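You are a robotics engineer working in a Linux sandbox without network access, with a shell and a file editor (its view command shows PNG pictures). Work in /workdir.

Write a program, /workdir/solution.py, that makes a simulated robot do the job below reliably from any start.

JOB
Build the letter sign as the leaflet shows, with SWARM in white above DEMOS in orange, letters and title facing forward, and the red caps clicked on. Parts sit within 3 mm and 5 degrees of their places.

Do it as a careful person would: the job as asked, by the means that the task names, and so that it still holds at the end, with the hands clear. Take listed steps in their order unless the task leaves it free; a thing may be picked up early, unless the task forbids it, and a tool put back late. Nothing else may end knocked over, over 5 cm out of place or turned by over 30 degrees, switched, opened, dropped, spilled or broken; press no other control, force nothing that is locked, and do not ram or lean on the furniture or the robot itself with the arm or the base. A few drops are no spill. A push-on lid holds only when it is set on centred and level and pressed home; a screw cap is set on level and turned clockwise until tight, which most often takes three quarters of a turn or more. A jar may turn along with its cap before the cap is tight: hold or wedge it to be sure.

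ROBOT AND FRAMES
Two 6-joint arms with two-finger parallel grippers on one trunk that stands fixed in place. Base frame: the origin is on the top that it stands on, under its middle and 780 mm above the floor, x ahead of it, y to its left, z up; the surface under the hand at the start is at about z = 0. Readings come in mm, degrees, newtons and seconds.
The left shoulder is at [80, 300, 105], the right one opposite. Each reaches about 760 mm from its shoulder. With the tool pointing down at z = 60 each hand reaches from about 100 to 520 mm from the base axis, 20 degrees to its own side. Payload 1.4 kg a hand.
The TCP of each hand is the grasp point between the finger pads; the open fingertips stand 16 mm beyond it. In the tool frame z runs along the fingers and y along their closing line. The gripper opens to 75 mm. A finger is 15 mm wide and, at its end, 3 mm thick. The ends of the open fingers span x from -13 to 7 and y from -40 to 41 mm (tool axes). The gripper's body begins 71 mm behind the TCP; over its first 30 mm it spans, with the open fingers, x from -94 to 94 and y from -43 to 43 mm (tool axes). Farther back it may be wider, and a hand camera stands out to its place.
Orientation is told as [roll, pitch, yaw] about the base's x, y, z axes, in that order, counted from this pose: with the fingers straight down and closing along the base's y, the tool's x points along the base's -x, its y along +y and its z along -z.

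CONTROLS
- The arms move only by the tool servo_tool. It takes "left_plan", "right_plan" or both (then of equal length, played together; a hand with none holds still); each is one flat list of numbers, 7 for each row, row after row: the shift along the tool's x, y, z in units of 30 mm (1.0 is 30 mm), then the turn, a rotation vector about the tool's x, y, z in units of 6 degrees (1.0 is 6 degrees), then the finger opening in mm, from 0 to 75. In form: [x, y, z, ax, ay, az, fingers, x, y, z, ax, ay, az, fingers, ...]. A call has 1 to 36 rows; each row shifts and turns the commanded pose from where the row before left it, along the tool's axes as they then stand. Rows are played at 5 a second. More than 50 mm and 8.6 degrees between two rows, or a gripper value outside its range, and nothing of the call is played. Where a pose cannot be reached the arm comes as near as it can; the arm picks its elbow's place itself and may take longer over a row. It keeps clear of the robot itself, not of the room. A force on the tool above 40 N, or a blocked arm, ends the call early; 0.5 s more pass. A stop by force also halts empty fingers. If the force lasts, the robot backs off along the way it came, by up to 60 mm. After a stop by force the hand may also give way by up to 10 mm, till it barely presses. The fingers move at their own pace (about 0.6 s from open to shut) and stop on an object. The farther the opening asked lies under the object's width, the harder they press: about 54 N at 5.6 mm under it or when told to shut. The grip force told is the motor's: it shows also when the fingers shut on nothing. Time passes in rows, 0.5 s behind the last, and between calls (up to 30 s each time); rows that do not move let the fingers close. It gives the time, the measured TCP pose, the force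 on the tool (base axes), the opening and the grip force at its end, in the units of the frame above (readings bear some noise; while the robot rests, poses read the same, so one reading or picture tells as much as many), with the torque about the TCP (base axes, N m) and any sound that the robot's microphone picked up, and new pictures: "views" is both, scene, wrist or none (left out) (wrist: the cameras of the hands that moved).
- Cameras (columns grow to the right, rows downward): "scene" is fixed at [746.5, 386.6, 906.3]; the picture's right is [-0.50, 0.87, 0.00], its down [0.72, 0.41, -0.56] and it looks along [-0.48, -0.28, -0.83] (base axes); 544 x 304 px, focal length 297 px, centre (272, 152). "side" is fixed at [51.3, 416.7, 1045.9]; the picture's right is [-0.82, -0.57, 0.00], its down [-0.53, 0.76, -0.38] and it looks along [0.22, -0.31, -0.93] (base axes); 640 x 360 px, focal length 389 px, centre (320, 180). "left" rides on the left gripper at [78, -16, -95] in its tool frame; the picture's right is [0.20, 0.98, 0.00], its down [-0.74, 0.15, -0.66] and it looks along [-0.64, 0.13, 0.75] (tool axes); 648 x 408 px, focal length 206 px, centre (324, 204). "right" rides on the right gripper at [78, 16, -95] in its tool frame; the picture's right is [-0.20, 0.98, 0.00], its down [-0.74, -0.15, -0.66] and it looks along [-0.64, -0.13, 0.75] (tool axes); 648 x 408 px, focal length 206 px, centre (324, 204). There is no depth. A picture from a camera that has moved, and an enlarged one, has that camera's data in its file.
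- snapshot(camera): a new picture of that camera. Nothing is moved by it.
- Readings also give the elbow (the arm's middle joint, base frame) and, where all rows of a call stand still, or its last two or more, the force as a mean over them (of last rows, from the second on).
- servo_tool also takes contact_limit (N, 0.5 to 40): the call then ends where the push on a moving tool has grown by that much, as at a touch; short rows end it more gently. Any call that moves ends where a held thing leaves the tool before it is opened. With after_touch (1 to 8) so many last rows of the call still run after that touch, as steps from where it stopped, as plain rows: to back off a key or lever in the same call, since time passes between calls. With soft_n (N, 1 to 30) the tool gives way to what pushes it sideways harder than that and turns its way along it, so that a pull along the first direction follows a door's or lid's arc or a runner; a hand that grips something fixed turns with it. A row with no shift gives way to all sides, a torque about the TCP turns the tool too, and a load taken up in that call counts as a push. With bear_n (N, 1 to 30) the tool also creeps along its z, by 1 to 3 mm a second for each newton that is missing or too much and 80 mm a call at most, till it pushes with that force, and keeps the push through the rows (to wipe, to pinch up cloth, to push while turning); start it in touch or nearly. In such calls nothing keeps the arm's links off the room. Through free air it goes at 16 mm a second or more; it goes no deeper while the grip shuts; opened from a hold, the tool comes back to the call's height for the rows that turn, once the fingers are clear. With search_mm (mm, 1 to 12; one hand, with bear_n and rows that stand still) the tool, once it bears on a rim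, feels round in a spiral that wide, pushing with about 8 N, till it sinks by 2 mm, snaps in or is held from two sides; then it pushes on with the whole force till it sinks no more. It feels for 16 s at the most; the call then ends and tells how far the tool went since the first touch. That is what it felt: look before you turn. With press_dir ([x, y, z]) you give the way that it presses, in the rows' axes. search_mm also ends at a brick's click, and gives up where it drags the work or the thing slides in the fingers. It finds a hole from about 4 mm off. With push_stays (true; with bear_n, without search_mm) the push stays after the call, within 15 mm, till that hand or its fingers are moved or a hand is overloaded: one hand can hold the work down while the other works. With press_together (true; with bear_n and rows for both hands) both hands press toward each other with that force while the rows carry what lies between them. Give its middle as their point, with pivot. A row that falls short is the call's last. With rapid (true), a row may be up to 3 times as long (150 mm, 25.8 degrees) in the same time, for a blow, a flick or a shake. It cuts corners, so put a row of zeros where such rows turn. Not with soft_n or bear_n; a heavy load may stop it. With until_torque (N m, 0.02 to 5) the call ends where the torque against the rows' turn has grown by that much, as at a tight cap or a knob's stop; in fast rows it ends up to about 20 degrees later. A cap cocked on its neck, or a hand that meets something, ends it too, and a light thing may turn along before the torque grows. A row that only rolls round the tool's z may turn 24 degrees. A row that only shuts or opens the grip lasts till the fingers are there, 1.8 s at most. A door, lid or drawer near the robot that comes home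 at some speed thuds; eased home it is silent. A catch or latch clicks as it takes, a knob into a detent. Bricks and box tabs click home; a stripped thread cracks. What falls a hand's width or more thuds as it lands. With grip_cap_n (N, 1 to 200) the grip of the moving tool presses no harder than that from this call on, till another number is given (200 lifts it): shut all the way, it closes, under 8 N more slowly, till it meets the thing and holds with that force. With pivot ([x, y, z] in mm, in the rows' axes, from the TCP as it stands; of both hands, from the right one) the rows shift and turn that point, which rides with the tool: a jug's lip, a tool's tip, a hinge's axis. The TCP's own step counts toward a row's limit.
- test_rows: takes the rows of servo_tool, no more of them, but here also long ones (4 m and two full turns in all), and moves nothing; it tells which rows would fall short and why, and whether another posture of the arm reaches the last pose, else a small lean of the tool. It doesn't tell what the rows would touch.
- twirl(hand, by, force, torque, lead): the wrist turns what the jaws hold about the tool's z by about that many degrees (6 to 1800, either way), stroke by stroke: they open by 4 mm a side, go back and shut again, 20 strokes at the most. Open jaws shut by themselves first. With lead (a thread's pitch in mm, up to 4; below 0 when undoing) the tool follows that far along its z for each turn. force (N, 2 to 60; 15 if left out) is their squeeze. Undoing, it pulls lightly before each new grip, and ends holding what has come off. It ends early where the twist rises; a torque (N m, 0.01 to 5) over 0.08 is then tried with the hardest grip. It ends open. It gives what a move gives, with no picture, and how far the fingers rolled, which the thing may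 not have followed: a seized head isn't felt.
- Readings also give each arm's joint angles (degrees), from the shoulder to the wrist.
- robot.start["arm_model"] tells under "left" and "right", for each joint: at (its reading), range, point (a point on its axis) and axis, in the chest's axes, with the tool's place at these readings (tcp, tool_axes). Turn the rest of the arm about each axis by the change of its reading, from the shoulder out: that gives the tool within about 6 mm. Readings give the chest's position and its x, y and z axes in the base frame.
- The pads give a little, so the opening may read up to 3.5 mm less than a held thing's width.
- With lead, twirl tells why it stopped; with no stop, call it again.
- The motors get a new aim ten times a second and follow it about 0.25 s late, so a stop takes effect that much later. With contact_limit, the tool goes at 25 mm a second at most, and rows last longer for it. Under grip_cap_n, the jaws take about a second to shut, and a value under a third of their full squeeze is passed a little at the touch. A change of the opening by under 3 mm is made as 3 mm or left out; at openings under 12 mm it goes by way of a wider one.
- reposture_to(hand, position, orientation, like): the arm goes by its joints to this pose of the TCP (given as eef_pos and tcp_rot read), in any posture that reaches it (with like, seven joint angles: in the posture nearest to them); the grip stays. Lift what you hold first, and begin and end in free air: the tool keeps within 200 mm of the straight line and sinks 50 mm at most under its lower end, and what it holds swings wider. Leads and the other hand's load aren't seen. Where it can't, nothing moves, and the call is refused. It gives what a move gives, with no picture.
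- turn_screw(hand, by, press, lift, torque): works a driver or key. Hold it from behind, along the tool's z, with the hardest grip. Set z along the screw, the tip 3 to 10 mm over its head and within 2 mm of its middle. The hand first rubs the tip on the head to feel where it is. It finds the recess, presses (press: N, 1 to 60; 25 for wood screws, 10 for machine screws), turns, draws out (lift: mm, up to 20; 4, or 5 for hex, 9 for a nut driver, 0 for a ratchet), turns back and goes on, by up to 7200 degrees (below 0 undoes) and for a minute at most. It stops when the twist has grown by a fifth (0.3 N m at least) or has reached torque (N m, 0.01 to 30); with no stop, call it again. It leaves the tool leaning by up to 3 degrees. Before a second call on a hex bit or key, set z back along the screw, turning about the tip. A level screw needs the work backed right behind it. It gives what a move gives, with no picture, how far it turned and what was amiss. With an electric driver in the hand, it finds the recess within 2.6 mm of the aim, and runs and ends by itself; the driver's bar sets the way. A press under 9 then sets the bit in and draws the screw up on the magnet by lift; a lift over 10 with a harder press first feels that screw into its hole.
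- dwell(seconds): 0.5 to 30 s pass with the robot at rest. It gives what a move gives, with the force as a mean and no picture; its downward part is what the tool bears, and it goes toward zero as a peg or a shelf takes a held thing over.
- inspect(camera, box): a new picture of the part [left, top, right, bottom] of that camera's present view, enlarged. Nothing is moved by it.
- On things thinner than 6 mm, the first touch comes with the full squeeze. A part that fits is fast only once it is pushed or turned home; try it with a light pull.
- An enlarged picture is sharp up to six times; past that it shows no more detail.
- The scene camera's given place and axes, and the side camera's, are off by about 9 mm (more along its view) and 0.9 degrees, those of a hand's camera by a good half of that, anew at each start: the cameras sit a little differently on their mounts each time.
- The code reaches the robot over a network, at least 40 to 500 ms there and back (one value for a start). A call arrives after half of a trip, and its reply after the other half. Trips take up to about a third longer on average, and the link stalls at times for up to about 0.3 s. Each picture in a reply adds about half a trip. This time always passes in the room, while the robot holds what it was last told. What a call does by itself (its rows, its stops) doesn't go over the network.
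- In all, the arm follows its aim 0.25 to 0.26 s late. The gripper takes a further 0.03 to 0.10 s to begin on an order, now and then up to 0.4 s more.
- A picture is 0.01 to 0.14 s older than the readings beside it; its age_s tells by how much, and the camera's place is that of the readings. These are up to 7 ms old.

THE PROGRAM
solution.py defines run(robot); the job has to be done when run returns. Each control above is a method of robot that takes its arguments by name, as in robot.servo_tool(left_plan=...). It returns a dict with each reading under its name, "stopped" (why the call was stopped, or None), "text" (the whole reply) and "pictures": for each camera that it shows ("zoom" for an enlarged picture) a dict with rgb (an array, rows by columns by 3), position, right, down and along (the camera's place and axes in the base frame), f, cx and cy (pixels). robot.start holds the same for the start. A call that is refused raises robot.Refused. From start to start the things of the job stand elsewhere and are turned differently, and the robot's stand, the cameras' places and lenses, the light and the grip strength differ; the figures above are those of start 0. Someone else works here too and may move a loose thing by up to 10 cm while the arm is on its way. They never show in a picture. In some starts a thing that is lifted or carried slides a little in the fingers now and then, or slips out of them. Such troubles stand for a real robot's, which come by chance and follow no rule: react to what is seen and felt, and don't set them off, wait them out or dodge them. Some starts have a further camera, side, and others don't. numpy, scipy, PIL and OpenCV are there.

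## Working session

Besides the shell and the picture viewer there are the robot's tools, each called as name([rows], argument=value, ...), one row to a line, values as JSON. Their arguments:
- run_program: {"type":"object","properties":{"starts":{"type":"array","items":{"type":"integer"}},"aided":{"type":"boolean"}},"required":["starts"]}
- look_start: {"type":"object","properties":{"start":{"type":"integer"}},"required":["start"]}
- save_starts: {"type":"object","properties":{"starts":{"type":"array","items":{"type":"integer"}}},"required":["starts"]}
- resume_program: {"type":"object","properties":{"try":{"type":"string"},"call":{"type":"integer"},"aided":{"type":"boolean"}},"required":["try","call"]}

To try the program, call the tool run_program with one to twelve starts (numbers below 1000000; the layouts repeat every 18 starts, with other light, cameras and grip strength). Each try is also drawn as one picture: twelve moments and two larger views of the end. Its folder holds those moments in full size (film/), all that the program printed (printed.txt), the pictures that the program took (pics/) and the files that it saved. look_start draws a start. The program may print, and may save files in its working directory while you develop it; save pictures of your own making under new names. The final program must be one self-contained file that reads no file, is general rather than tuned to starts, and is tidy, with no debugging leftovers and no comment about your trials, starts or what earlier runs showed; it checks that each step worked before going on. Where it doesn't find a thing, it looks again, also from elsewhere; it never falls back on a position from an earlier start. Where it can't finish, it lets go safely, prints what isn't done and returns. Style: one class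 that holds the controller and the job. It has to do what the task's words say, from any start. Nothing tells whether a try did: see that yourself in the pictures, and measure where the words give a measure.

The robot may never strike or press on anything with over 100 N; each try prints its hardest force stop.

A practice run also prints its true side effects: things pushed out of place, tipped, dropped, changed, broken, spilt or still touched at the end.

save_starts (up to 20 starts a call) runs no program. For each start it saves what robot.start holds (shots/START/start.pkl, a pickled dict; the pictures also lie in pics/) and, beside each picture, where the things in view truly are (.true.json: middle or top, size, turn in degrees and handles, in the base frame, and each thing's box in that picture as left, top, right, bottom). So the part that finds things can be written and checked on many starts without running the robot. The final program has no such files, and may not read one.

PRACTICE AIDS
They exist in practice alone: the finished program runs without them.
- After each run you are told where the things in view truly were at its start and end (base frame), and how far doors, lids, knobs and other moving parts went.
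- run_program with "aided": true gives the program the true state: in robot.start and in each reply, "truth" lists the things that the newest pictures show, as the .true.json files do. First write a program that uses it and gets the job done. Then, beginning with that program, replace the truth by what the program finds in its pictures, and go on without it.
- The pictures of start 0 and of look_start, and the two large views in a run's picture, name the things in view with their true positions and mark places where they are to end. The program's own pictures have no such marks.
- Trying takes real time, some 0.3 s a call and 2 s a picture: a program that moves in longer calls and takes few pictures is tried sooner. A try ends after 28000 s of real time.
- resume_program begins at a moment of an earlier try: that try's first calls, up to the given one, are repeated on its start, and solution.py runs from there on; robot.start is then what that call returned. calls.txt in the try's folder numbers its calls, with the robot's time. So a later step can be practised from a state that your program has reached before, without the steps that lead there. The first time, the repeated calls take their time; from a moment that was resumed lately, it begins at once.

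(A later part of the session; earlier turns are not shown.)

View /workdir/runs/034_start59/film.png

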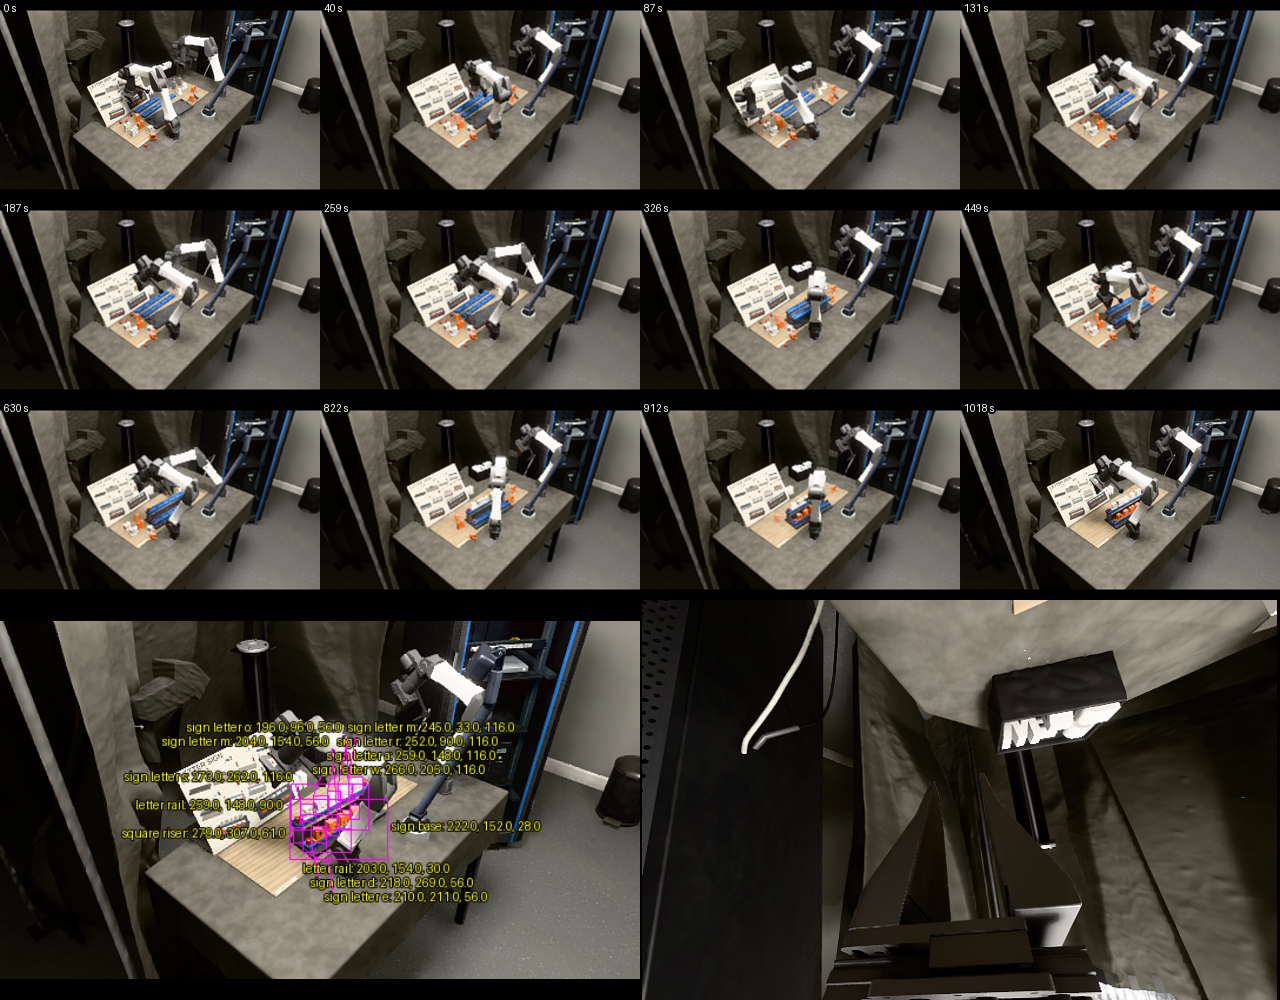

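```bash
cd /workdir; awk -F'[][ ]' '$2>=309 && $2<=430' runs/034_start59/log.txt | cut -c1-190
```

```text
[311 369s]  fingers 24.0 -> 23.8 0.0
[312 370s]  glide [ 0.1  0.2 23. ] err [-0.3 -0.1  0.2] [ 0.2 -0.1 -0. ] q [-0.  -0.3  0.1 -0.   0.   0. ] F [-1.0, -0.4, -0.5] lead [0.3 0.1 1.4]
[313 370s]  see#148 f206 cap 0.90 d [-0.2 -0.3 -0.  -0.1 -0.3 -0.1] tool [ 0.1 -0.  -0.   0.1 -0.  -0. ] rail75 rail80 board65 base54 oM32 oS52 cap75 cap82 wR46 wM72 oD56 riser52
[314 370s]  see#149 f500 cap 0.82 d [ 0.1  0.   0.  -0.   0.4  0.2] tool [-0.  -0.   0.1  0.   0.   0. ] rail72 rail80 base54 oM61 wR63 wM71 oD66 riser62
[314 370s] VERIFY lower left cap [-0.  -0.1 -0.  -0.   0.   0.1] ok
[314 370s] SEAT 7 upper left cap cpu 41
[314 370s] GRASP upper left cap cap@[413 457  15] yaw-0 tilt0 left cost 1.9 w18.0 lean 6 at [-1. -1. 24.]
[315 376s]  travel left [ 24  30  -8 -25   6  34] [412 454  59] err [ 0.1  0.  -0.4  0.3 -0.   0.1]
[316 376s]  see#150 f206 cap 0.84 d [ 0.   1.2  1.2  0.   0.1 -0. ] tool [ 0.9 -0.4  1.1  0.2  0.  -0.1] board37 oM82 cap84 wW73 wM75
[317 376s]  see#151 f512 cap 0.81 d [-0.  -0.1  0.1  0.  -0.1 -0.2] tool [-0.1  0.1  0.1  0.   0.  -0. ] board30 cap84 wM81
[317 376s]  miss 0.71
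[318 378s]  glide [  0.7   2.5 -28.6] err [-1.4  1.   0.3] [-0.1 -0.1 -0.2] q [ 0.2 -0.3  0.4 -0.2  0.1  0. ] F [0.1, 1.2, 0.9] lead [0.4 0.2 1.2]
[320 380s]  fingers 0 -> 16.6 49.9
[321 381s]  glide [ 0.  0. 16.] err [ 1.2  0.6 -0.3] [-0.  -0.1 -0. ] q [-0.   0.3 -0.4  0.   0.   0. ] F [-0.2, -0.2, -0.6] lead [0.2 0.1 1.3]
[321 381s] PLACE upper left cap [281. 315.  98.] tilt 0 lean 6
[322 385s]  travel left [  0  -6  14 -13   2  -8] [282 316 152] err [ 0.1  0.1 -0.4 -0.1  0.2  0. ]
[323 385s]  see#152 f206 cap -1.00 d [-0. -0.  0. -0.  0.  0.] tool [ 0.1 -0.4  0.3 -0.   0.1  0. ] rail78 rail78 board53 base62 oM67 oS44 cap88 cap84 wR69 wW62 wM59 riser47
[324 385s]  see#153 f462 cap 0.74 d [ 0.4 -3.6 -3.7 -2.3 -0.4  0. ] tool [-0.1  0.1  0.1  0.   0.   0. ] rail82 board73 base69 oM78 oS60 cap92 wW57 wM64 riser60
[325 387s]  glide [-4.6 -0.4 -5.4] err [ 1.3  0.9 -0.4] [-0.1 -0.1  0.1] q [ 0.1  0.2 -0.1 -0.2  0.1 -0.2] F [-0.5, -1.3, -0.6] lead [-0.3 -0.1  1.2]
[326 387s]  see#154 f470 cap 0.73 d [ 0.1  0.1  0.2  0.2 -0.2  0. ] tool [-0.1  0.  -0.   0.  -0.  -0. ] rail80 board77 base68 oM79 oS58 cap92 wW60 wM64 riser54
[327 388s]  glide [-1.4 -0.9 -3.3] err [ 0.6  0.5 -0.5] [-0.2  0.1  0. ] q [-0.   0.2 -0.1 -0.1  0.2 -0. ] F [1.3, 1.0, 1.0] lead [-0.4 -0.2  1.3]
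[328 388s]  see#155 f469 cap 0.77 d [ 0.   0.1  0.1  0.1 -0.1  0. ] tool [-0.3  0.1 -0.1 -0.  -0.   0. ] rail81 board77 base69 oM79 oS56 cap92 wW55 wM66 riser54
[328 388s]  miss 1.12
[329 389s]  glide [-0.9 -0.6 -1.2] err [0.4 0.2 0.9] [-0.2  0.1  0.1] q [-0.1  0.2 -0.3  0.2  0.2  0. ] F [1.0, 0.0, -0.4] lead [-0.5 -0.3  1.2]
[330 389s]  see#156 f469 cap 0.76 d [ 0.   0.1  0.1  0.1 -0.1  0. ] tool [ 0. -0.  0.  0.  0. -0.] rail81 board77 base69 oM79 oS59 cap93 wW60 wM67 riser51
[330 389s]  miss 0.47
[331 391s]  glide [ -0.3  -0.2 -17.4] err [-0.8  1.   9. ] [-0.4 -1.4 -0.2] q [ 0.1 -1.5 -0.8  0.9  0.2  0.1] F [0.6, -0.4, 7.7] lead [-0.5 -0.3  1.2]
[331 391s]  height 7.89
[331 391s]  height 7.89
[331 391s]  height 7.89
[332 393s]  glide [ 0.8 -1.  18.5] err [-0.2  0.7 -0.6] [-0.1 -0.5 -0. ] q [ 0.1 -0.5  0.6 -0.5  0.1 -0.1] F [-0.8, 0.2, -1.7] lead [-0.4 -0.3  1.3]
[333 393s]  see#157 f206 cap -1.00 d [-0. -0. -0. -0. -0.  0.] tool [ 0.  -0.4  0.2 -0.1  0.1  0.1] rail77 rail78 board52 base63 oM65 oS46 cap89 cap83 wA51 wR56 wW61 wM57 riser43
[334 393s]  see#158 f475 cap 0.73 d [ 0.   0.1  0.2  0.1 -0.1  0. ] tool [-0.  0.  0.  0.  0.  0.] rail81 board78 base67 oM79 oS60 cap93 wW59 wM65 riser54
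[335 394s]  glide [ 0.2 -0.3 -5.3] err [-0.8  1.5 -0.5] [-0.2  0.1 -0.2] q [ 0.2 -0.1  0.2 -0.   0.2  0. ] F [-0.1, 0.4, 0.7] lead [-0.3 -0.6  1.4]
[336 394s]  see#159 f472 cap 0.75 d [ 0.   0.1  0.1 -0.1 -0.1  0. ] tool [-0.2  0.2 -0.1 -0.  -0.   0. ] rail80 board77 base68 oM80 oS57 cap92 wW62 wM65 riser54
[337 395s]  glide [ 0.7 -1.6 -3.2] err [-0.8  1.5 -0.8] [-0.2  0.1 -0.2] q [ 0.2 -0.1  0.3 -0.1  0.2 -0. ] F [-0.5, -0.2, 0.9] lead [-0.2 -0.8  1.5]
[338 395s]  see#160 f469 cap 0.80 d [-0.   0.1  0.1  0.1 -0.  -0. ] tool [ 0.  -0.1  0.2  0.   0.   0. ] rail81 board77 base62 oM79 oS60 cap93 wW60 wM65 riser56
[338 395s]  miss 1.82
[339 397s]  glide [ 0.9 -1.4 -0.6] err [ 0.3  1.  -0.1] [-0.1 -0.1 -0.1] q [ 0.2 -0.   0.  -0.1  0.  -0.1] F [0.6, -0.3, 0.4] lead [-0.2 -0.9  1.5]
[340 397s]  see#161 f467 cap 0.77 d [ 0.   0.1  0.1 -0.  -0.1  0. ] tool [-0.1  0.   0.  -0.  -0.   0. ] rail80 board77 base64 oM80 oS57 cap92 wW60 wM67 riser45
[340 397s]  miss 1.12
[341 398s]  glide [-0.3 -1.   2. ] err [-0.5  0.5 -0.5] [-0.1  0.  -0.1] q [ 0.  -0.1  0.2 -0.1  0.1  0. ] F [-0.2, 0.3, -0.6] lead [-0.2 -1.   1.6]
[342 398s]  see#162 f467 cap 0.74 d [ 0.   0.1  0.1 -0.  -0.  -0. ] tool [ 0.2  0.   0.2  0.   0.  -0. ] rail80 board78 base61 oM80 oS58 cap93 wW58 wM65 riser49
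[342 398s]  miss 0.92
[343 399s]  glide [ 0.7 -0.5 -1.4] err [ 0.5 -0.1  0.7] [ 0.  -0.2 -0. ] q [ 0.  -0.1 -0.1 -0.  -0.1 -0. ] F [0.3, -0.4, 0.2] lead [-0.2 -1.   1.5]
[344 399s]  see#163 f467 cap 0.78 d [-0.   0.   0.1 -0.  -0.  -0. ] tool [-0.2  0.1 -0.2 -0.  -0.  -0. ] rail81 board78 base62 oM80 oS58 cap88 wW60 wM66 riser55
[345 401s]  glide [ -0.6   0.  -17.5] err [0.3 0.1 9.5] [-0.1 -0.7 -0. ] q [ 0.  -0.6 -1.7  1.6 -0.  -0. ] F [0.4, 0.1, 10.9] lead [-0.2 -1.   1.5]
[345 401s]  height 8.19
[345 401s]  height 8.19
[347 402s]   SEARCHED [-0.3, 1.2, 9.6] ["left joints allow a turn about the tool's z of: [110.0, -130.0]", 'the left tool went since the first touch: [-0.8, 0.2, -0.2]']
[347 420s]  REJOIN [-0.1  2.2 -1.8  1.7 -0.2 -0.5]
[348 420s]  FELT aside [-0.6  0.4  0. ] z 8.3 F [-0.6, 0.5, 1.1]
[348 420s]  height 9.14
[349 422s]  glide [ 0.6 -0.5 17.7] err [ 0.8  0.1 -1.3] [-0.  -0.1 -0. ] q [ 0.   0.   0.3 -0.4  0.   0. ] F [-1.4, 0.2, -0.6] lead [-0.1 -0.   0.2]
[350 422s]  see#164 f206 cap -1.00 d [-0. -0. -0. -0.  0.  0.] tool [ 0.2 -0.3  0.  -0.1  0.1 -0. ] rail76 rail78 board53 base59 oM67 oS46 cap88 cap83 wA49 wR52 wW61 wM58 riser41
[351 422s]  see#165 f473 cap 0.72 d [-0.   0.   0.1 -0.1 -0.1 -0. ] tool [-0.  0.  0.  0.  0.  0.] rail81 board78 base64 oM79 oS61 cap93 wW60 wM66 riser60
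[352 423s]  glide [-0.5  0.3 -4.8] err [ 0.2 -0.2  0. ] [-0.  -0.1  0. ] q [-0.  -0.  -0.  -0.1  0.   0. ] F [0.5, -0.4, 0.5] lead [-0.2  0.   0.2]
[353 423s]  see#166 f470 cap 0.76 d [ 0.   0.1  0.1  0.1 -0.  -0. ] tool [-0.2 -0.2  0.1  0.  -0.   0.1] rail81 board81 base64 oM80 oS59 cap93 wW57 wM66 riser58
[354 424s]  glide [-0.4  0.4 -3.5] err [-1.  -0.4 -0.5] [0.  0.4 0.1] q [-0.1  0.1  0.1  0.2  0.   0.1] F [1.1, -0.9, -0.5] lead [-0.   0.1  0.3]
[355 424s]  see#167 f467 cap 0.77 d [-0.   0.   0.1  0.  -0.1 -0. ] tool [-0.   0.  -0.1 -0.  -0.1  0. ] rail81 board77 base59 oM79 oS58 cap93 wW57 wM66 riser62
[355 424s]  miss 1.22
[356 426s]  glide [ 1.   0.5 -1.2] err [-0.8 -0.5 -0.7] [-0.   0.2  0. ] q [-0.2  0.   0.2  0.   0.1  0.1] F [1.4, 0.1, 0.0] lead [0.1 0.2 0.4]
[357 426s]  see#168 f465 cap 0.79 d [-0.   0.   0.1 -0.1  0.  -0. ] tool [ 0.   0.   0.1  0.   0.  -0. ] rail81 board77 base60 oM79 oS58 cap93 wW60 wM67 riser55
[357 426s]  miss 1.03
[358 427s]  glide [0.8 0.5 2.8] err [-0.7  0.1  0.5] [-0.   0.1  0.1] q [-0.  -0.1 -0.   0.2  0.  -0.1] F [0.9, -1.2, 0.1] lead [0.2 0.2 0.3]
[359 427s]  see#169 f467 cap 0.79 d [ 0.   0.   0.1  0.  -0.  -0. ] tool [ 0.3 -0.2 -0.   0.   0.1 -0. ] rail81 board78 base64 oM79 oS58 cap93 wW61 wM66 riser56
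[359 427s]  miss 1.19
[360 428s]  glide [ 1.1  0.1 -2.5] err [ 0.  -0.1  0.8] [-0.  -0.1  0.1] q [-0.1 -0.1 -0.1  0.1  0.  -0. ] F [0.4, 0.7, 0.2] lead [0.2 0.2 0.2]
[361 428s]  see#170 f465 cap 0.81 d [-0.  0.  0.  0.  0. -0.] tool [-0.3  0.1 -0.2 -0.  -0.   0. ] rail81 board78 base59 oM80 oS58 cap92 wW61 wM68 riser60
[362 430s]  glide [ -0.2   0.1 -17.5] err [-1.2 -0.1 10.1] [-0.1 -0.7  0. ] q [-0.  -0.9 -1.6  1.7  0.   0. ] F [1.2, 0.5, 10.5] lead [0.2 0.2 0.2]
[362 430s]  height 8.82
[362 430s]  height 8.82
[364 431s]   SEARCHED [-2.7, 0.6, 8.2] ["left joints allow a turn about the tool's z of: [110.0, -130.0]", 'the left tool went since the first touch: [0.4, -0.2, -0.1]']
[364 448s]  REJOIN [-0.1  1.8 -1.5  1.7  0.1 -0.6]
[365 449s]  FELT aside [-1.1 -0.4 -0. ] z 8.7 F [-0.1, 0.6, 1.5]
[365 449s]  height 9.46
[366 451s]  glide [ 1.1  0.4 17.3] err [ 0.3 -0.2 -1.2] [-0.  -0.1 -0.3] q [-0.  -0.1  0.3 -0.4  0.   0.3] F [-0.8, -0.7, -0.1] lead [-0.   0.   0.2]
[366 451s] PRINT Trying again: the upper left cap does not go in
[366 451s] PLACE upper left cap [281. 315.  98.] tilt 0 lean 5
[367 454s]  travel left [  6  -6  14 -11   3  31] [279 312 154] err [-0.2 -0.2 -0.1 -0.  -0.   0.2]
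[368 454s]  see#171 f206 cap -1.00 d [0. 0. 0. 0. 0. 0.] tool [ 0.4 -0.3  0.3  0.  -0.   0.1] rail67 rail79 board62 base67 oM54 oS43 cap92 cap74 wR59 wW55 wM40 oD63 cap31 riser37
[369 454s]  see#172 f476 cap 0.75 d [-0.  -0.1  0.1 -0.3  0.1  0. ] tool [-0.   0.1 -0.   0.   0.  -0. ] rail85 rail80 board47 base63 oM71 oS59 cap83 cap86 wR69 wW58 wM60 riser55
[370 455s]  glide [-0.   1.3 -8.9] err [-1.1 -1.1  0.5] [-0.1  0.   0. ] q [-0.2 -0.2  0.   0.2  0.   0.2] F [0.2, -0.7, 0.5] lead [-0.   0.3 -0. ]
[371 455s]  see#173 f469 cap 0.77 d [-0.   0.1  0.1 -0.   0.1 -0. ] tool [-0.2 -0.2  0.1  0.   0.   0. ] rail90 rail77 board46 base75 oM70 oS57 cap81 cap94 wR67 wW58 wM61 riser52
[372 456s]  glide [ 0.7  1.1 -3.9] err [-0.4  1.   1.3] [ 0.   0.1 -0.1] q [ 0.3  0.  -0.3  0.3 -0.1 -0.2] F [0.1, -0.6, 0.9] lead [ 0.   0.2 -0.2]
[373 456s]  see#174 f466 cap 0.76 d [-0.   0.   0.1 -0.1  0.1 -0. ] tool [ 0.1 -0.1  0.1 -0.   0.  -0. ] rail93 rail77 board45 base70 oM73 oS58 cap85 cap94 wR68 wW60 wM61 riser53
[373 456s]  miss 0.96
[374 458s]  glide [ 0.5 -0.8 -2.7] err [-0.2  0.2  0.8] [ 0.1  0.  -0. ] q [ 0.1 -0.  -0.2  0.2 -0.1 -0.1] F [-0.6, -0.5, 1.3] lead [ 0.1  0.2 -0.3]
[375 458s]  see#175 f464 cap 0.77 d [-0.   0.   0.  -0.   0.1 -0. ] tool [-0. -0.  0.  0. -0.  0.] rail92 rail79 board45 base77 oM72 oS57 cap84 cap94 wR67 wW59 wM64 riser54
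[375 458s]  miss 0.17
[376 460s]  glide [  0.1  -0.2 -17.3] err [ 0.4 -0.6 10.1] [ 0.2 -0.4  0.1] q [-0.2 -0.3 -2.1  1.9  0.   0. ] F [0.9, 1.1, 10.3] lead [ 0.1  0.2 -0.3]
[376 460s]  height 8.76
[376 460s]  height 8.76
[376 460s]  height 8.76
[377 461s]  glide [-0.4  0.5 17.4] err [ 1.9 -0.3 -0.8] [-0.  -0.   0.1] q [-0.2  0.4 -0.2 -0.2  0.   0. ] F [0.7, -0.1, -0.5] lead [-0.3  0.2 -0.2]
[378 461s]  see#176 f206 cap -1.00 d [ 0.  0.  0.  0.  0. -0.] tool [ 0.3  0.2  0.3 -0.1 -0.  -0. ] rail61 rail79 board59 base63 oM55 oS47 cap92 cap75 wR46 wW54 wM40 oD62 cap39 riser35
[379 461s]  see#177 f470 cap 0.82 d [-0.  -0.   0.  -0.1  0.  -0. ] tool [-0.   0.1 -0.   0.   0.  -0. ] rail84 rail77 board47 base63 oM70 oS58 cap81 cap89 wR65 wW55 wM60 riser59
[380 463s]  glide [-1.4  0.2 -4.9] err [0.7 0.7 0.2] [ 0.  -0.2 -0. ] q [ 0.1  0.  -0.1 -0.1  0.1 -0.1] F [1.7, 0.0, 0.9] lead [-0.4  0.1 -0.2]
[381 463s]  see#178 f467 cap 0.77 d [-0.   0.1  0.1 -0.   0.1 -0. ] tool [-0.2 -0.4 -0.1  0.  -0.   0.1] rail84 rail78 board47 base62 oM65 oS54 cap81 cap93 wR66 wW55 wM60 riser51
[382 464s]  glide [-1.  -0.5 -3.8] err [-0.8  0.3 -0.7] [-0.1  0.2  0.1] q [ 0.1  0.   0.2  0.   0.  -0.1] F [0.5, 0.4, -0.4] lead [-0.3  0.1 -0.1]
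[383 464s]  see#179 f464 cap 0.78 d [-0.   0.   0.  -0.1  0.  -0. ] tool [ 0.2  0.1 -0.   0.  -0.   0. ] rail92 rail78 board48 base72 oM72 oS52 cap80 cap94 wR67 wW59 wM64 riser50
[383 464s]  miss 1.09
[384 465s]  glide [ 1.  -0.3 -0.8] err [-0.8  0.3 -0.7] [-0.  0.  0.] q [ 0.1 -0.1  0.3 -0.1 -0.  -0.1] F [-0.9, -1.0, 0.4] lead [-0.2  0.1  0. ]
[385 465s]  see#180 f462 cap 0.77 d [-0.  0.  0.  0.  0. -0.] tool [-0.1 -0.2 -0.1  0.  -0.   0. ] rail92 rail79 board45 base76 oM72 oS54 cap81 cap93 wR66 wW59 wM60 riser45
[385 465s]  miss 0.69
[386 467s]  glide [  0.7  -0.2 -16. ] err [-0.7  0.3 10.2] [0. 0. 0.] q [ 0.1 -0.2 -2.2  2.3 -0.  -0.2] F [1.3, 1.6, 11.7] lead [-0.2  0.1  0. ]
[386 467s]  height 8.67
[386 467s]  height 8.67
[388 468s]   SEARCHED [-1.2, 1.0, 8.6] ["left joints allow a turn about the tool's z of: [160.0, -90.0]", 'the left tool went since the first touch: [-0.9, 0.2, -0.1]']
[388 485s]  REJOIN [-0.3  2.  -1.7  1.5  0.7  0.4]
[389 486s]  FELT aside [-2.2 -0.2 -0. ] z 9.2 F [-0.6, 0.7, 0.2]
[389 486s]  height 9.80
[390 488s]  glide [ 2.2  0.1 16.8] err [ 1.2 -0.4  0.1] [ 0.3 -0.2  0.1] q [-0.1 -0.  -0.  -0.3 -0.1 -0.1] F [-0.9, 0.7, -0.1] lead [-0.2  0.1  0. ]
[391 488s]  see#181 f206 cap -1.00 d [ 0. -0. -0. -0. -0. -0.] tool [ 0.3 -0.1  0.5  0.   0.   0.1] rail68 rail78 board64 base66 oM54 oS51 cap92 cap75 wR50 wW57 wM39 oD62 cap41 riser39
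[392 488s]  see#182 f470 cap 0.79 d [-0.  -0.  -0.  -0.2  0.   0. ] tool [-0.1  0.1 -0.   0.   0.  -0. ] rail86 rail77 board47 base63 oM70 oS54 cap81 cap90 wR66 wW57 wM63 riser54
[393 489s]  glide [-1.   0.8 -5.6] err [0.4 0.4 1.1] [ 0.2 -0.1 -0.1] q [ 0.1 -0.1 -0.2  0.  -0.1 -0.1] F [0.5, 0.1, 1.2] lead [-0.3  0.  -0.1]
[394 489s]  see#183 f467 cap 0.79 d [-0.   0.   0.1  0.   0.1  0. ] tool [-0.1 -0.1 -0.1  0.   0.  -0. ] rail86 rail77 board48 base62 oM72 oS55 cap83 cap93 wR68 wW58 wM62 riser55
[395 490s]  glide [-0.5 -0.4 -4.7] err [-0.7  0.1  0. ] [-0.   0.1  0. ] q [ 0.1 -0.   0.   0.1 -0.  -0.1] F [0.5, 0.8, 0.8] lead [-0.1  0.  -0.1]
[396 490s]  see#184 f465 cap 0.78 d [-0.   0.   0.  -0.1  0.   0. ] tool [-0.2 -0.1 -0.1 -0.  -0.  -0. ] rail90 rail77 board46 base70 oM71 oS54 cap84 cap94 wR68 wW57 wM62 riser55
[396 490s]  miss 0.59
[397 492s]  glide [  0.6  -0.1 -18.1] err [-0.6 -0.3 10.2] [ 0.3 -0.4  0. ] q [-0.  -0.6 -1.9  1.9 -0.   0. ] F [0.6, 1.0, 11.2] lead [-0.1  0.  -0.1]
[397 492s]  height 8.86
[397 492s]  height 8.86
[399 493s]   SEARCHED [-0.8, 1.1, 9.8] ["left joints allow a turn about the tool's z of: [160.0, -90.0]", 'the left tool went since the first touch: [-0.7, -0.2, -0.1]']
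[399 510s]  REJOIN [-0.3  2.1 -1.8  1.7  0.7  0.5]
[400 511s]  FELT aside [-1.7 -0.9 -0. ] z 8.9 F [-0.8, -0.1, 2.0]
[400 511s]  height 9.68
[401 513s]  glide [ 1.6  0.9 17.1] err [ 1.4 -0.9 -0.9] [ 0.1 -0.   0.1] q [-0.2  0.2  0.  -0.3 -0.1  0.1] F [-0.6, 1.0, -0.7] lead [-0.2  0.1  0.2]
[401 513s] PRINT Trying again: the upper left cap does not go in
[401 513s] PLACE upper left cap [281. 315.  98.] tilt 0 lean 3
[402 517s]  travel left [ -5  -5  14  -9   0 -48] [278 319 152] err [ 0.3 -0.1  0.2  0.1  0.1 -0.2]
[403 517s]  see#185 f206 cap -1.00 d [-0.  0. -0.  0. -0. -0.] tool [-0.1 -0.2  0.5 -0.1 -0.   0. ] rail70 rail74 board72 base61 oM61 oS37 oO53 oE44 cap89 cap91 wA42 wR71 wW62 wM62 wS39 rise
[404 517s]  see#186 f473 cap 0.80 d [ 0.1 -0.1 -0.  -0.3 -0.3  0. ] tool [-0.  -0.1 -0.  -0.   0.   0. ] rail85 rail79 board92 base80 oM80 oS57 cap91 wA37 riser56
[405 518s]  glide [ 1.  -1.8 -7.4] err [-1.   0.5  0.7] [-0.   0.2  0. ] q [-0.  -0.1 -0.   0.3  0.2 -0. ] F [-0.8, 0.7, 0.2] lead [ 0.  -0.2  0.1]
[406 518s]  see#187 f467 cap 0.77 d [ 0.   0.   0.   0.1 -0.2 -0. ] tool [-0.4 -0.1  0.  -0.  -0.   0. ] rail85 rail79 board99 base81 oM75 oS61 cap90 wA50 riser62
[407 520s]  glide [ 0.9 -0.1 -4.2] err [-1.2  0.5 -0.2] [-0.   0.4  0.2] q [-0.1 -0.1  0.2  0.1  0.3 -0.1] F [0.3, -1.0, 1.0] lead [ 0.2 -0.3  0.2]
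[408 520s]  see#188 f464 cap 0.79 d [ 0.   0.   0.   0.  -0.1 -0. ] tool [ 0.3  0.1  0.1 -0.   0.   0. ] rail85 rail79 board97 base79 oM70 oS61 cap89 wA41 riser51
[408 520s]  miss 1.75
[409 521s]  glide [ 1.3 -0.8 -1.2] err [-0.4  0.6 -0.1] [-0.1  0.2  0.2] q [-0.1 -0.1  0.1 -0.   0.3 -0.1] F [-1.5, -1.1, 0.8] lead [ 0.2 -0.4  0.2]
[410 521s]  see#189 f462 cap 0.81 d [ 0.   0.   0.  -0.  -0.1 -0. ] tool [-0.2 -0.  -0.1 -0.   0.  -0. ] rail84 rail78 board99 base81 oM76 oS62 cap93 wA45 riser64
[410 521s]  miss 0.66
[411 523s]  glide [  0.3  -0.4 -16.5] err [-0.2  0.5 10. ] [-0.6 -0.2  0.1] q [-0.1 -0.6 -1.8  1.8  0.3 -0. ] F [0.0, -1.0, 12.7] lead [ 0.2 -0.4  0.2]
[411 523s]  height 8.61
[411 523s]  height 8.61
[411 523s]  height 8.61
[412 524s]  glide [ 0.2 -0.6 17.5] err [ 0.3  1.3 -1.3] [-0.2  0.1  0.1] q [ 0.1 -0.   0.4 -0.4  0.3 -0.2] F [-0.2, 0.6, -1.8] lead [ 0.2 -0.5  0.4]
[413 524s]  see#190 f206 cap -1.00 d [-0. -0. -0. -0.  0. -0.] tool [ 0.3  0.5  0.2 -0.  -0.  -0. ] rail70 rail74 board73 base60 oM62 oS38 oO54 oE42 cap88 cap90 wA39 wR59 wW64 wM61 wS37 rise
[414 524s]  see#191 f470 cap 0.75 d [ 0.   0.  -0.  -0.1 -0.1 -0. ] tool [-0. -0.  0. -0.  0. -0.] rail85 rail80 board96 base79 oM76 oS60 cap91 wA40 riser55
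[415 526s]  glide [-0.4 -1.8 -4.4] err [0.  1.7 0. ] [-0.2  0.2 -0. ] q [ 0.2 -0.1  0.1 -0.   0.3 -0.2] F [0.3, 0.6, 0.3] lead [ 0.2 -0.8  0.4]
[416 526s]  see#192 f467 cap 0.87 d [-0. -0.  0.  0. -0.  0.] tool [-0.1 -0.1  0.  -0.   0.  -0.1] rail85 rail79 board99 base80 oM78 oS61 cap92 wA44 riser55
[417 527s]  glide [ 0.1 -1.6 -3.5] err [-0.2  1.6  0.5] [-0.2  0.4 -0.1] q [ 0.1  0.1 -0.1  0.2  0.4 -0. ] F [-0.2, 1.5, 0.8] lead [ 0.2 -1.   0.3]
[418 527s]  see#193 f465 cap 0.86 d [-0.  -0.   0.  -0.1 -0.   0. ] tool [-0.2 -0.3 -0.1 -0.   0.   0.1] rail85 rail79 board98 base78 oM73 oS61 cap92 wA43 riser62
[418 527s]  miss 1.58
[419 529s]  glide [ 0.5 -1.3 -2.1] err [-0.6  1.3 -0. ] [-0.2  0.4 -0.1] q [ 0.  -0.   0.1  0.1  0.4  0. ] F [0.4, -0.1, 0.1] lead [ 0.3 -1.2  0.3]
[420 529s]  see#194 f465 cap 0.86 d [ 0.  0.  0. -0. -0. -0.] tool [-0.3  0.1 -0.1 -0.1 -0.   0. ] rail62 rail78 board99 base80 oM68 oS60 cap90 wA48 riser61
[420 529s]  miss 1.47
[421 530s]  glide [ 0.4 -1.2  1.9] err [-0.8  0.2 -2. ] [0.  0.1 0. ] q [ 0.  -0.2  0.6 -0.4  0.  -0. ] F [-0.7, -0.3, -0.7] lead [ 0.4 -1.3  0.7]
[422 530s]  see#195 f462 cap 0.80 d [-0.  0.  0. -0. -0. -0.] tool [ 0.2 -0.1  0.2  0.   0.   0. ] rail85 rail79 board91 base78 oM79 oS61 cap92 wA43 riser51
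[422 530s]  miss 1.12
[423 531s]  glide [ 1.  -0.2  0.2] err [0.5 0.1 0.2] [-0.   0.   0.1] q [ 0.   0.1 -0.1  0.   0.  -0.1] F [-0.7, -0.3, -0.2] lead [ 0.4 -1.3  0.7]
[424 531s]  see#196 f462 cap 0.83 d [-0.  0.  0.  0. -0. -0.] tool [ 0.3 -0.3  0.2  0.   0.   0. ] rail84 rail79 board88 base75 oM71 oS57 cap85 wA40 riser54
[425 533s]  glide [  0.1  -0.1 -16.6] err [0.4 0.1 2.2] [-0.1 -0.   0.1] q [ 0.   0.  -0.5  0.4  0.  -0.1] F [0.9, 0.0, 0.6] lead [ 0.3 -1.3  0.4]
[425 533s]  height 0.71
[425 533s]  height 0.71
[425 533s]  height 0.71
[425 533s]  height 0.71
[426 534s]  height -1.55
[427 534s]   HEARD snap
[428 537s]  pressed True [ 1.1 -0.7 -2.2]
```

```bash
cd /workdir; awk -F'[][ ]' '$2>=372 && $2<=470' runs/034_start62/log.txt | cut -c1-170 | grep -v "fingers" | head -120
```

```text
[375 574s]  glide [-8.3 -0.1 25.7] err [ 0.3  1.7 -0.7] [ 0.1 -0.1  0. ] q [ 0.1 -0.5  1.  -0.4 -0.1 -0.1] F [-1.5, 2.9, -1.3] lead [ 0.8 -0.2  1.6]
[376 574s]  see#179 f206 cap 0.90 d [-0.4 -0.2  0.7 -0.  -0.   0. ] tool [-0.   0.5  0.7  0.1  0.   0. ] rail69 rail65 board93 base70 oO58 oE60 wS52 riser39 title71
[377 574s]  see#180 f474 cap 0.92 d [ 0.1  0.1  0.  -0.  -0.3 -0.1] tool [0.  0.1 0.  0.  0.  0. ] rail88 rail65 board95 base47 oO59 wS62 riser0
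[377 574s] VERIFY lower right cap [ 0.2  0.  -0.  -0.  -0.2 -0.1] ok
[377 574s] SEAT 9 upper right cap cpu 45
[377 574s] GRASP upper right cap cap@[200 263   9] yaw-89 tilt90 left cost 24.8 w18.0 lean 16 at [ 4. 13. 11.]
[378 590s]  travel left [-33 -12  45 -25  14  36] [197 251  51] err [ 0.1  0.2 -0.5  0.3 -0.  -0.2]
[379 590s]  see#181 f206 cap 0.65 d [ 0.5  0.8 -1.3  0.1  0.1 -0.3] tool [ 0.9  0.4  0.8  0.3  0.1 -0.2] rail62 board58 base56 oM57 oD45 cap64 wM24 oS34 wR53
[380 590s]  see#182 f482 cap 0.67 d [ 0.2  0.1 -0.   0.1  0.  -0.1] tool [-0.   0.1  0.1  0.1  0.   0. ] rail80 board57 base62 oM71 wR67
[380 590s]  miss 0.17
[381 593s]  glide [  2.7   7.5 -28.4] err [ 0.6 -0.4  2. ] [ 0.2  0.1 -0. ] q [ 0.2 -0.1 -0.5  0.5 -0.2 -0.2] F [-1.0, -1.4, 1.8] lead [ 0.5 -0.2  1.1]
[384 598s]  glide [ 0.  0. 48.] err [0.2 1.  0.4] [-0.  -0.1  0.1] q [ 0.2 -0.2  0.   0.   0.1 -0.3] F [0.0, 0.6, -0.6] lead [ 0.5 -0.4  1.1]
[384 598s] PLACE stage [143. -65.   9.] tilt 90 lean 6
[385 607s]  travel left [-74  28  -1 -22   3 106] [134 -70  41] err [ 0.2 -0.3  0.3 -0.2 -0.1 -0.4]
[386 607s]  see#183 f206 cap -1.00 d [ 0.  0.  0.  0. -0. -0.] tool [-1.   0.3  0.3 -0.2 -0.2 -0. ] rail58 board49 base55 wA59 wS45 riser24 title67 cap61
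[387 607s]  see#184 f411 cap 0.61 d [-0.   0.5 -0.6  0.3  0.   0. ] tool [ 0.1  0.1 -0.1  0.   0.   0. ] rail58 board54 base71 title64
[388 610s]  glide [ -1.8  -1.9 -12.9] err [ 1.1 -0.2  1. ] [ 0.2 -0.1  0.2] q [ 0.1 -0.1 -0.1  0.   0.1 -0.3] F [0.4, -0.3, -0.3] lead [ 0.2 -0.5  0.9]
[389 611s]  glide [-1.1  0.2 -7. ] err [0.6 0.4 1.9] [ 0.1 -0.   0.2] q [ 0.1 -0.2 -0.1  0.2  0.1 -0.3] F [0.7, 0.1, 2.9] lead [ 0.1 -0.6  0.6]
[393 617s]  glide [-1.9 -1.1 22.9] err [-0.9  1.5 -0.9] [-0.   0.   0.2] q [-0.1 -0.3  0.6 -0.3 -0.  -0.1] F [0.6, 0.5, -1.0] lead [ 0.2 -0.8  0.8]
[393 617s] GRASP upper right cap cap@[136 -70   9] yaw-60 tilt90 right cost 12.9 w18.0 lean 42 at [ 0. 10. 19.]
[394 629s]  travel left [  8 -22   5 -22   0   0] [321 358 278] err [-0.6  0.2 -0.3  0.1  1.   0.5]
[394 629s]  REJOIN [-0.3  0.2  0.2  0.3  0.5  0.2]
[396 634s]  travel right [125 -24  41 -19 -42 -98] [  65 -111   97] err [-0.  -0.2  0.7 -0.8 -0.   0.2]
[397 634s]  see#185 f206 cap 0.76 d [-1.4  0.4  0.7  0.4  0.  -0.2] tool [-0.6 -0.4  1.1  0.2 -0.  -0. ] rail61 rail55 board60 base52 oO54 oM41 oD35 oE53 cap17 wM46 wW48 
[398 634s]  see#186 f678 cap 0.78 d [-0.1  0.1 -1.2 -0.5  0.1  0.2] tool [ 0.  -0.4  0.2 -0.  -0.  -0. ] rail78 board55 base85 cap60 title55
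[398 634s]  miss 3.14
[399 638s]  glide [ 37.5  23.3 -44.8] err [-0.5 -0.6  2.3] [-0.5 -0.   0.5] q [ 0.2 -0.9 -0.   0.4  0.1 -0.3] F [0.0, 0.6, 0.5] lead [-0.1  0.1  0.6]
[400 638s]  see#187 f529 cap 0.76 d [ 0.2  1.2  0.9 -0.3 -0.1 -0.6] tool [ 0.2  0.   0.8 -0.1  0.  -0.1] rail48 board47 base80 oD42 cap42 wM52 wA77 riser81 oS45 title59 c
[400 638s]  miss 0.72
[401 641s]  glide [ 24.8  14.3 -33. ] err [ 0.2 -0.1  0.2] [0.2 0.1 0.1] q [-0.1  0.1 -0.2  0.3  0.  -0.2] F [-1.0, -0.2, 1.2] lead [-0.1  0.1  0.7]
[404 645s]  glide [ 0.  0. 12.] err [-0.2  0.9 -0.8] [-0.5 -0.3  0.4] q [ 0.  -0.4  0.5 -0.9 -0.  -0. ] F [-0.6, 0.0, -1.9] lead [-0.1 -0.   0.7]
[404 645s] PLACE stage [ 390. -370.    8.] tilt 12 lean 36
[405 655s]  travel right [-38  35   3 -18  28 -47] [ 390 -375   44] err [ 0.2 -0.5  0.7 -0.8  0.   0.1]
[406 655s]  see#188 f206 cap -1.00 d [ 0.  0. -0. -0.  0. -0.] tool [-0.3  0.9  0.8 -0.2 -0.1  0. ] board37 oO54 oE41
[407 655s]  see#189 f419 cap 0.87 d [ 0.3  0.5  0.2 -0.8 -0.   0.1] tool [ 0.   0.1  0.1 -0.1  0.  -0. ] board58 oO90 oE66
[408 658s]  glide [ -0.4  -0.8 -10.7] err [-0.4  0.4 -1. ] [0.2 0.3 0.2] q [-0.   0.3  0.   0.1  0.1 -0. ] F [-0.8, 0.5, 1.0] lead [-0.1 -0.8  1.1]
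[409 659s]  glide [ 0.4 -0.4 -5. ] err [ 0.2 -0.2  1.1] [0.1 0.2 0.1] q [-0.   0.2 -0.4  0.5  0.1  0. ] F [1.5, -1.0, 0.4] lead [-0.2 -0.7  1. ]
[413 664s]  glide [  0.  -15.7  21.9] err [ 1.1  0.3 -1.8] [-0.3 -0.  -0. ] q [ 0.1  0.   0.3 -0.7  0.2 -0.2] F [-1.2, 2.1, 1.2] lead [-0.4 -0.8  1.3]
[413 664s] GRASP upper right cap cap@[ 390 -370   15] yaw180 tilt0 right cost 1.2 w18.0 lean 0 at [ 0.  0. 24.]
[414 667s]  travel right [-25  11  19 -35   0 -81] [ 391 -370   56] err [ 0.1 -0.3 -0.1  0.  -0.  -0.1]
[415 667s]  see#190 f206 cap 0.77 d [ 0.5 -0.4  0.1 -0.9  0.4  0.9] tool [-0.1 -0.3  0.2 -0.1  0.1  0. ] board19 oO63 oE67
[416 667s]  see#191 f486 cap 0.78 d [-0.1  0.1 -0.1  0.7  0.   1.2] tool [-0.1  0.  -0.  -0.   0.   0. ] board94 oE71
[416 667s]  miss 1.02
[417 671s]  glide [ -0.8  -0.1 -26.1] err [-0.4  0.9 -0.3] [-0.2  0.1 -0. ] q [ 0.  -0.3  0.4 -0.3  0.2 -0. ] F [-0.4, 1.2, 0.7] lead [-0.4 -1.   1.1]
[420 675s]  glide [ 0.  0. 16.] err [ 0.3 -0.1 -1.1] [ 0. -0. -0.] q [ 0.   0.2  0.  -0.2 -0.  -0. ] F [-0.3, -0.3, -0.4] lead [-0.4 -0.9  1.3]
[420 675s] PLACE upper right cap [ 325. -154.   99.] tilt 0 lean 0
[421 678s]  travel right [ 20   2   7 -13   0 -66] [ 325 -152  152] err [-0.  -0.1 -0.1 -0.   0.3 -0.4]
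[422 678s]  see#192 f206 cap -1.00 d [ 0.  0.  0. -0.  0. -0.] tool [-0.1 -0.   0.2 -0.1 -0.   0.1] rail76 rail72 board64 base64 oO56 oE51 wA55 wS48 riser22 cap87
[423 678s]  see#193 f445 cap 0.84 d [-0.6 -1.7 -1.4 -1.3  0.5  0. ] tool [-0.  -0.1 -0.1 -0.   0.  -0. ] rail79 rail82 board75 base76 oO63 oE72 wA70 wS52 riser55 cap80
[424 681s]  glide [-1.2  0.2 -7.4] err [-0.2  0.7  0.9] [ 0.  -0.   0.3] q [ 0.1 -0.  -0.2  0.2 -0.  -0.4] F [-0.1, 1.1, 0.0] lead [-0.5 -1.2  1. ]
[425 681s]  see#194 f445 cap 0.80 d [-0.  -0.   0.1 -0.1  0.   0. ] tool [-0.   0.2  0.  -0.1  0.  -0.1] rail76 rail82 board76 base73 oO63 oE73 wA72 wS52 riser35 cap81
[426 683s]  glide [ 0.1 -0.8 -4.5] err [-0.4 -1.  -1.7] [0.2 0.  0.2] q [-0.2 -0.1  0.5 -0.2 -0.1 -0.1] F [0.0, 0.2, 1.1] lead [-0.4 -1.   1.3]
[427 683s]  see#195 f440 cap 0.75 d [-0.   0.   0.1 -0.1  0.   0. ] tool [ 0.1 -0.1  0.  -0.   0.   0. ] rail75 rail84 board76 base69 oO65 oE73 wA72 wS53 riser29 cap81
[427 683s]  miss 1.26
[428 685s]  glide [0.6 0.9 0.2] err [-0.9 -0.5 -0.1] [0.1 0.1 0. ] q [-0.1 -0.1  0.1  0.1  0.   0. ] F [-2.1, -0.7, -1.2] lead [-0.3 -0.9  1.3]
[429 685s]  see#196 f438 cap 0.75 d [-0.   0.   0.1 -0.1 -0.   0. ] tool [-0.2  0.  -0.  -0.  -0.  -0.1] rail76 rail85 board76 base64 oO65 oE71 wA72 wS53 riser27 cap81
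[429 685s]  miss 1.03
[430 687s]  glide [0.8 0.6 2. ] err [ 0.2 -0.1  0.6] [ 0.  -0.   0.2] q [-0.   0.  -0.2  0.2 -0.  -0.2] F [-1.5, 0.0, -1.5] lead [-0.3 -0.9  1.2]
[431 687s]  see#197 f441 cap 0.80 d [-0.   0.   0.1 -0.   0.   0. ] tool [ 0.1 -0.2 -0.  -0.   0.   0. ] rail76 rail85 board75 base76 oO64 oE73 wA73 wS54 riser38 cap80
[431 687s]  miss 0.16
[432 690s]  glide [ -0.1   0.  -19.2] err [0.1 0.  9.8] [-0.8 -0.4 -0. ] q [-0.  -0.8 -1.5  1.4  0.   0. ] F [0.8, -1.0, 7.7] lead [-0.3 -0.9  1.2]
[432 690s]  height 8.44
[432 690s]  height 8.44
[432 690s]  height 8.44
[433 691s]  glide [-0.   0.1 17.7] err [ 0.   0.2 -0. ] [-0.1 -0.  -0.1] q [ 0.  -0.1  0.1 -0.1  0.   0.1] F [-0.9, 0.3, -0.6] lead [-0.3 -0.9  1.2]
[434 691s]  see#198 f206 cap -1.00 d [-0.  0.  0.  0. -0.  0.] tool [-0.   0.3  0.4  0.1  0.  -0. ] rail76 rail70 board68 base68 oO57 oE51 wA51 wS45 riser34 cap86
[435 691s]  see#199 f447 cap 0.68 d [0.  0.  0.1 0.  0.  0. ] tool [ 0.1 -0.  -0.2 -0.1  0.  -0. ] rail77 rail87 board70 base71 oO65 oE72 wA71 wS54 riser29 cap82
[436 694s]  glide [-0.3 -0.5 -5.9] err [-0.4  0.2  0.7] [ 0.1  0.1 -0. ] q [ 0.   0.1 -0.2  0.3  0.1  0. ] F [1.0, 0.2, 0.7] lead [-0.3 -0.9  1.1]
[437 694s]  see#200 f444 cap 0.77 d [-0.   0.   0.1  0.   0.   0. ] tool [-0.1  0.   0.1 -0.1  0.   0. ] rail76 rail85 board75 base75 oO64 oE72 wA69 wS50 riser42 cap81
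[438 696s]  glide [ 0.2 -0.2 -4.2] err [-1.  -0.1  0.4] [0.  0.1 0.1] q [-0.  -0.1  0.1  0.2  0.1 -0.1] F [-0.7, -0.2, -0.5] lead [-0.1 -0.9  1.1]
[439 696s]  see#201 f440 cap 0.73 d [ 0.   0.   0.1 -0.  -0.   0. ] tool [-0.2  0.2  0.  -0.1 -0.  -0. ] rail76 rail83 board74 base70 oO62 oE71 wA71 wS53 riser28 cap81
[439 696s]  miss 0.83
[440 698s]  glide [  0.8  -0.  -18.4] err [-0.2  0.2  9.2] [-0.8 -0.3  0.1] q [-0.  -0.8 -1.3  1.3  0.1 -0.1] F [1.7, -1.2, 9.8] lead [-0.1 -0.9  1.1]
[440 698s]  height 7.87
[440 698s]  height 7.87
[442 700s]   SEARCHED [-1.4, -2.2, 11.4] ["right joints allow a turn about the tool's z of: [50.0, -190.0]", 'the right tool went since the first touch: [0.1, 0.0, 0.1]']
[442 717s]  REJOIN [ 0.7  1.3 -1.6  1.5 -1.4 -0.5]
[443 718s]  FELT aside [-0.5  1.  -0. ] z 8.6 F [1.1, -0.2, 1.0]
[443 718s]  height 9.15
[444 720s]  glide [ 0.5 -1.  17.4] err [ 0.4  0.  -1.3] [-0.3  0.1  0.2] q [-0.2 -0.1  0.5 -0.5  0.2 -0. ] F [-1.2, -1.2, -0.8] lead [-0.1 -0.   0.2]
[445 720s]  see#202 f206 cap -1.00 d [-0. -0. -0.  0. -0.  0.] tool [-0.3 -0.3  0.1 -0.  -0.1 -0. ] rail73 rail64 board68 base62 oO56 oE51 wA54 wS52 riser37 cap86
[446 720s]  see#203 f445 cap 0.71 d [ 0.  -0.   0.1 -0.2  0.   0. ] tool [-0.  -0.  -0.1 -0.   0.  -0. ] rail77 rail83 board76 base66 oO66 oE72 wA72 wS57 riser49 cap81
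[447 723s]  glide [-0.2  0.3 -4.5] err [0.2 0.  0.4] [-0.1 -0.   0. ] q [-0. -0. -0. -0.  0. -0.] F [0.8, -0.5, 0.2] lead [-0.1  0.   0.1]
[448 723s]  see#204 f442 cap 0.75 d [ 0.   0.   0.1  0.  -0.   0. ] tool [ 0.1  0.1  0.1 -0.1  0.1 -0. ] rail74 rail86 board77 base75 oO64 oE73 wA70 wS53 riser49 cap81
[449 725s]  glide [-0.1 -0.2 -3.9] err [ 0.2 -0.4  0.3] [ 0.  -0.1  0.1] q [-0.   0.  -0.1  0.1 -0.1 -0. ] F [0.7, 0.1, 0.9] lead [-0.1  0.1  0.1]
[450 725s]  see#205 f438 cap 0.75 d [ 0.   0.   0.1 -0.1 -0.   0. ] tool [-0.2 -0.2  0.2 -0.   0.  -0. ] rail75 rail79 board77 base81 oO64 oE71 wA71 wS55 riser44 cap80
[450 725s]  miss 0.74
[451 728s]  glide [ -0.3   0.6 -18.1] err [-0.1  1.   9.3] [-1.2 -0.1 -0.1] q [-0.  -0.9 -1.2  1.   0.4  0.1] F [-1.1, -0.5, 5.4] lead [-0.1  0.1  0.1]
[451 728s]  height 8.05
[451 728s]  height 8.05
[453 729s]   SEARCHED [0.1, 0.1, 9.3] ["right joints allow a turn about the tool's z of: [50.0, -190.0]", 'the right tool went since the first touch: [0.1, -0.1, 0.2]']
[453 746s]  REJOIN [ 1.2  1.5 -1.9  1.8 -2.1 -1. ]
[454 748s]  FELT aside [-0.   1.8 -0. ] z 9.2 F [1.2, 0.3, 1.8]
[454 748s]  height 9.97
[455 749s]  glide [ 0.1 -1.8 16.8] err [ 0.  -0.5 -1.4] [-0.3  0.4  0. ] q [-0.4 -0.2  0.6 -0.5  0.5  0.3] F [-1.6, -0.3, -0.5] lead [-0.   0.1  0.2]
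[455 749s] PRINT Trying again: the upper right cap does not go in
[455 749s] PLACE upper right cap [ 325. -154.   99.] tilt 0 lean 2
[456 756s]  travel right [ 40  -3  11 -13  -2  94] [ 327 -156  151] err [-0.2  0.2  0.1 -0.2  0.1  0. ]
[457 756s]  see#206 f206 cap -1.00 d [ 0.  0. -0.  0. -0. -0.] tool [-0.1 -0.1 -0.2  0.1 -0.1 -0.1] rail53 rail70 board59 base74 oO56 oD97 oE74 wM44 wS61 riser44 oS43 tit
[458 756s]  see#207 f448 cap 0.60 d [-0.1  0.1  0.2 -0.5  0.1  0. ] tool [-0.1  0.1 -0.   0.   0.   0. ] rail62 rail71 base71 wS57 riser53 title75 cap85
[459 759s]  glide [-0.7 -0.2 -7.5] err [-0.6 -0.1 -0.1] [-0.1 -0.   0.1] q [ 0.1 -0.   0.   0.   0.  -0.2] F [2.5, 1.6, 0.5] lead [-0.1  0.1  0.4]
[460 759s]  see#208 f440 cap 0.67 d [-0.   0.   0.1 -0.2  0.1  0. ] tool [-0.   0.1 -0.   0.   0.  -0.1] rail68 rail71 base74 wS66 riser52 title73 cap86
[461 761s]  glide [ 0.6  0.1 -3.5] err [-0.4 -0.4  0. ] [-0.1 -0.  -0. ] q [-0.  -0.1  0.   0.1  0.   0.1] F [0.8, -0.6, 0.6] lead [-0.1  0.1  0.4]
[462 761s]  see#209 f438 cap 0.74 d [ 0.   0.   0.1 -0.1  0.1  0. ] tool [-0.  -0.2 -0.2  0.1 -0.   0. ] rail70 rail72 base71 wS75 riser44 title72 cap86
[462 761s]  miss 0.45
[463 764s]  glide [  0.3   0.3 -18.3] err [-0.   0.4  0.4] [ 0.1 -0.1  0. ] q [ 0.  -0.1 -0.1 -0.   0.1 -0.1] F [1.0, 0.0, 0.2] lead [-0.1  0.1  0.4]
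[463 764s]  height -1.01
[463 764s]  height -1.01
[463 764s]  height -1.01
[463 764s]  height -1.01
[464 765s]  height -1.84
[465 767s]  height -3.25
[466 767s]   HEARD snap
[467 771s]  pressed True [ 0.2  1.5 -2.2]
```

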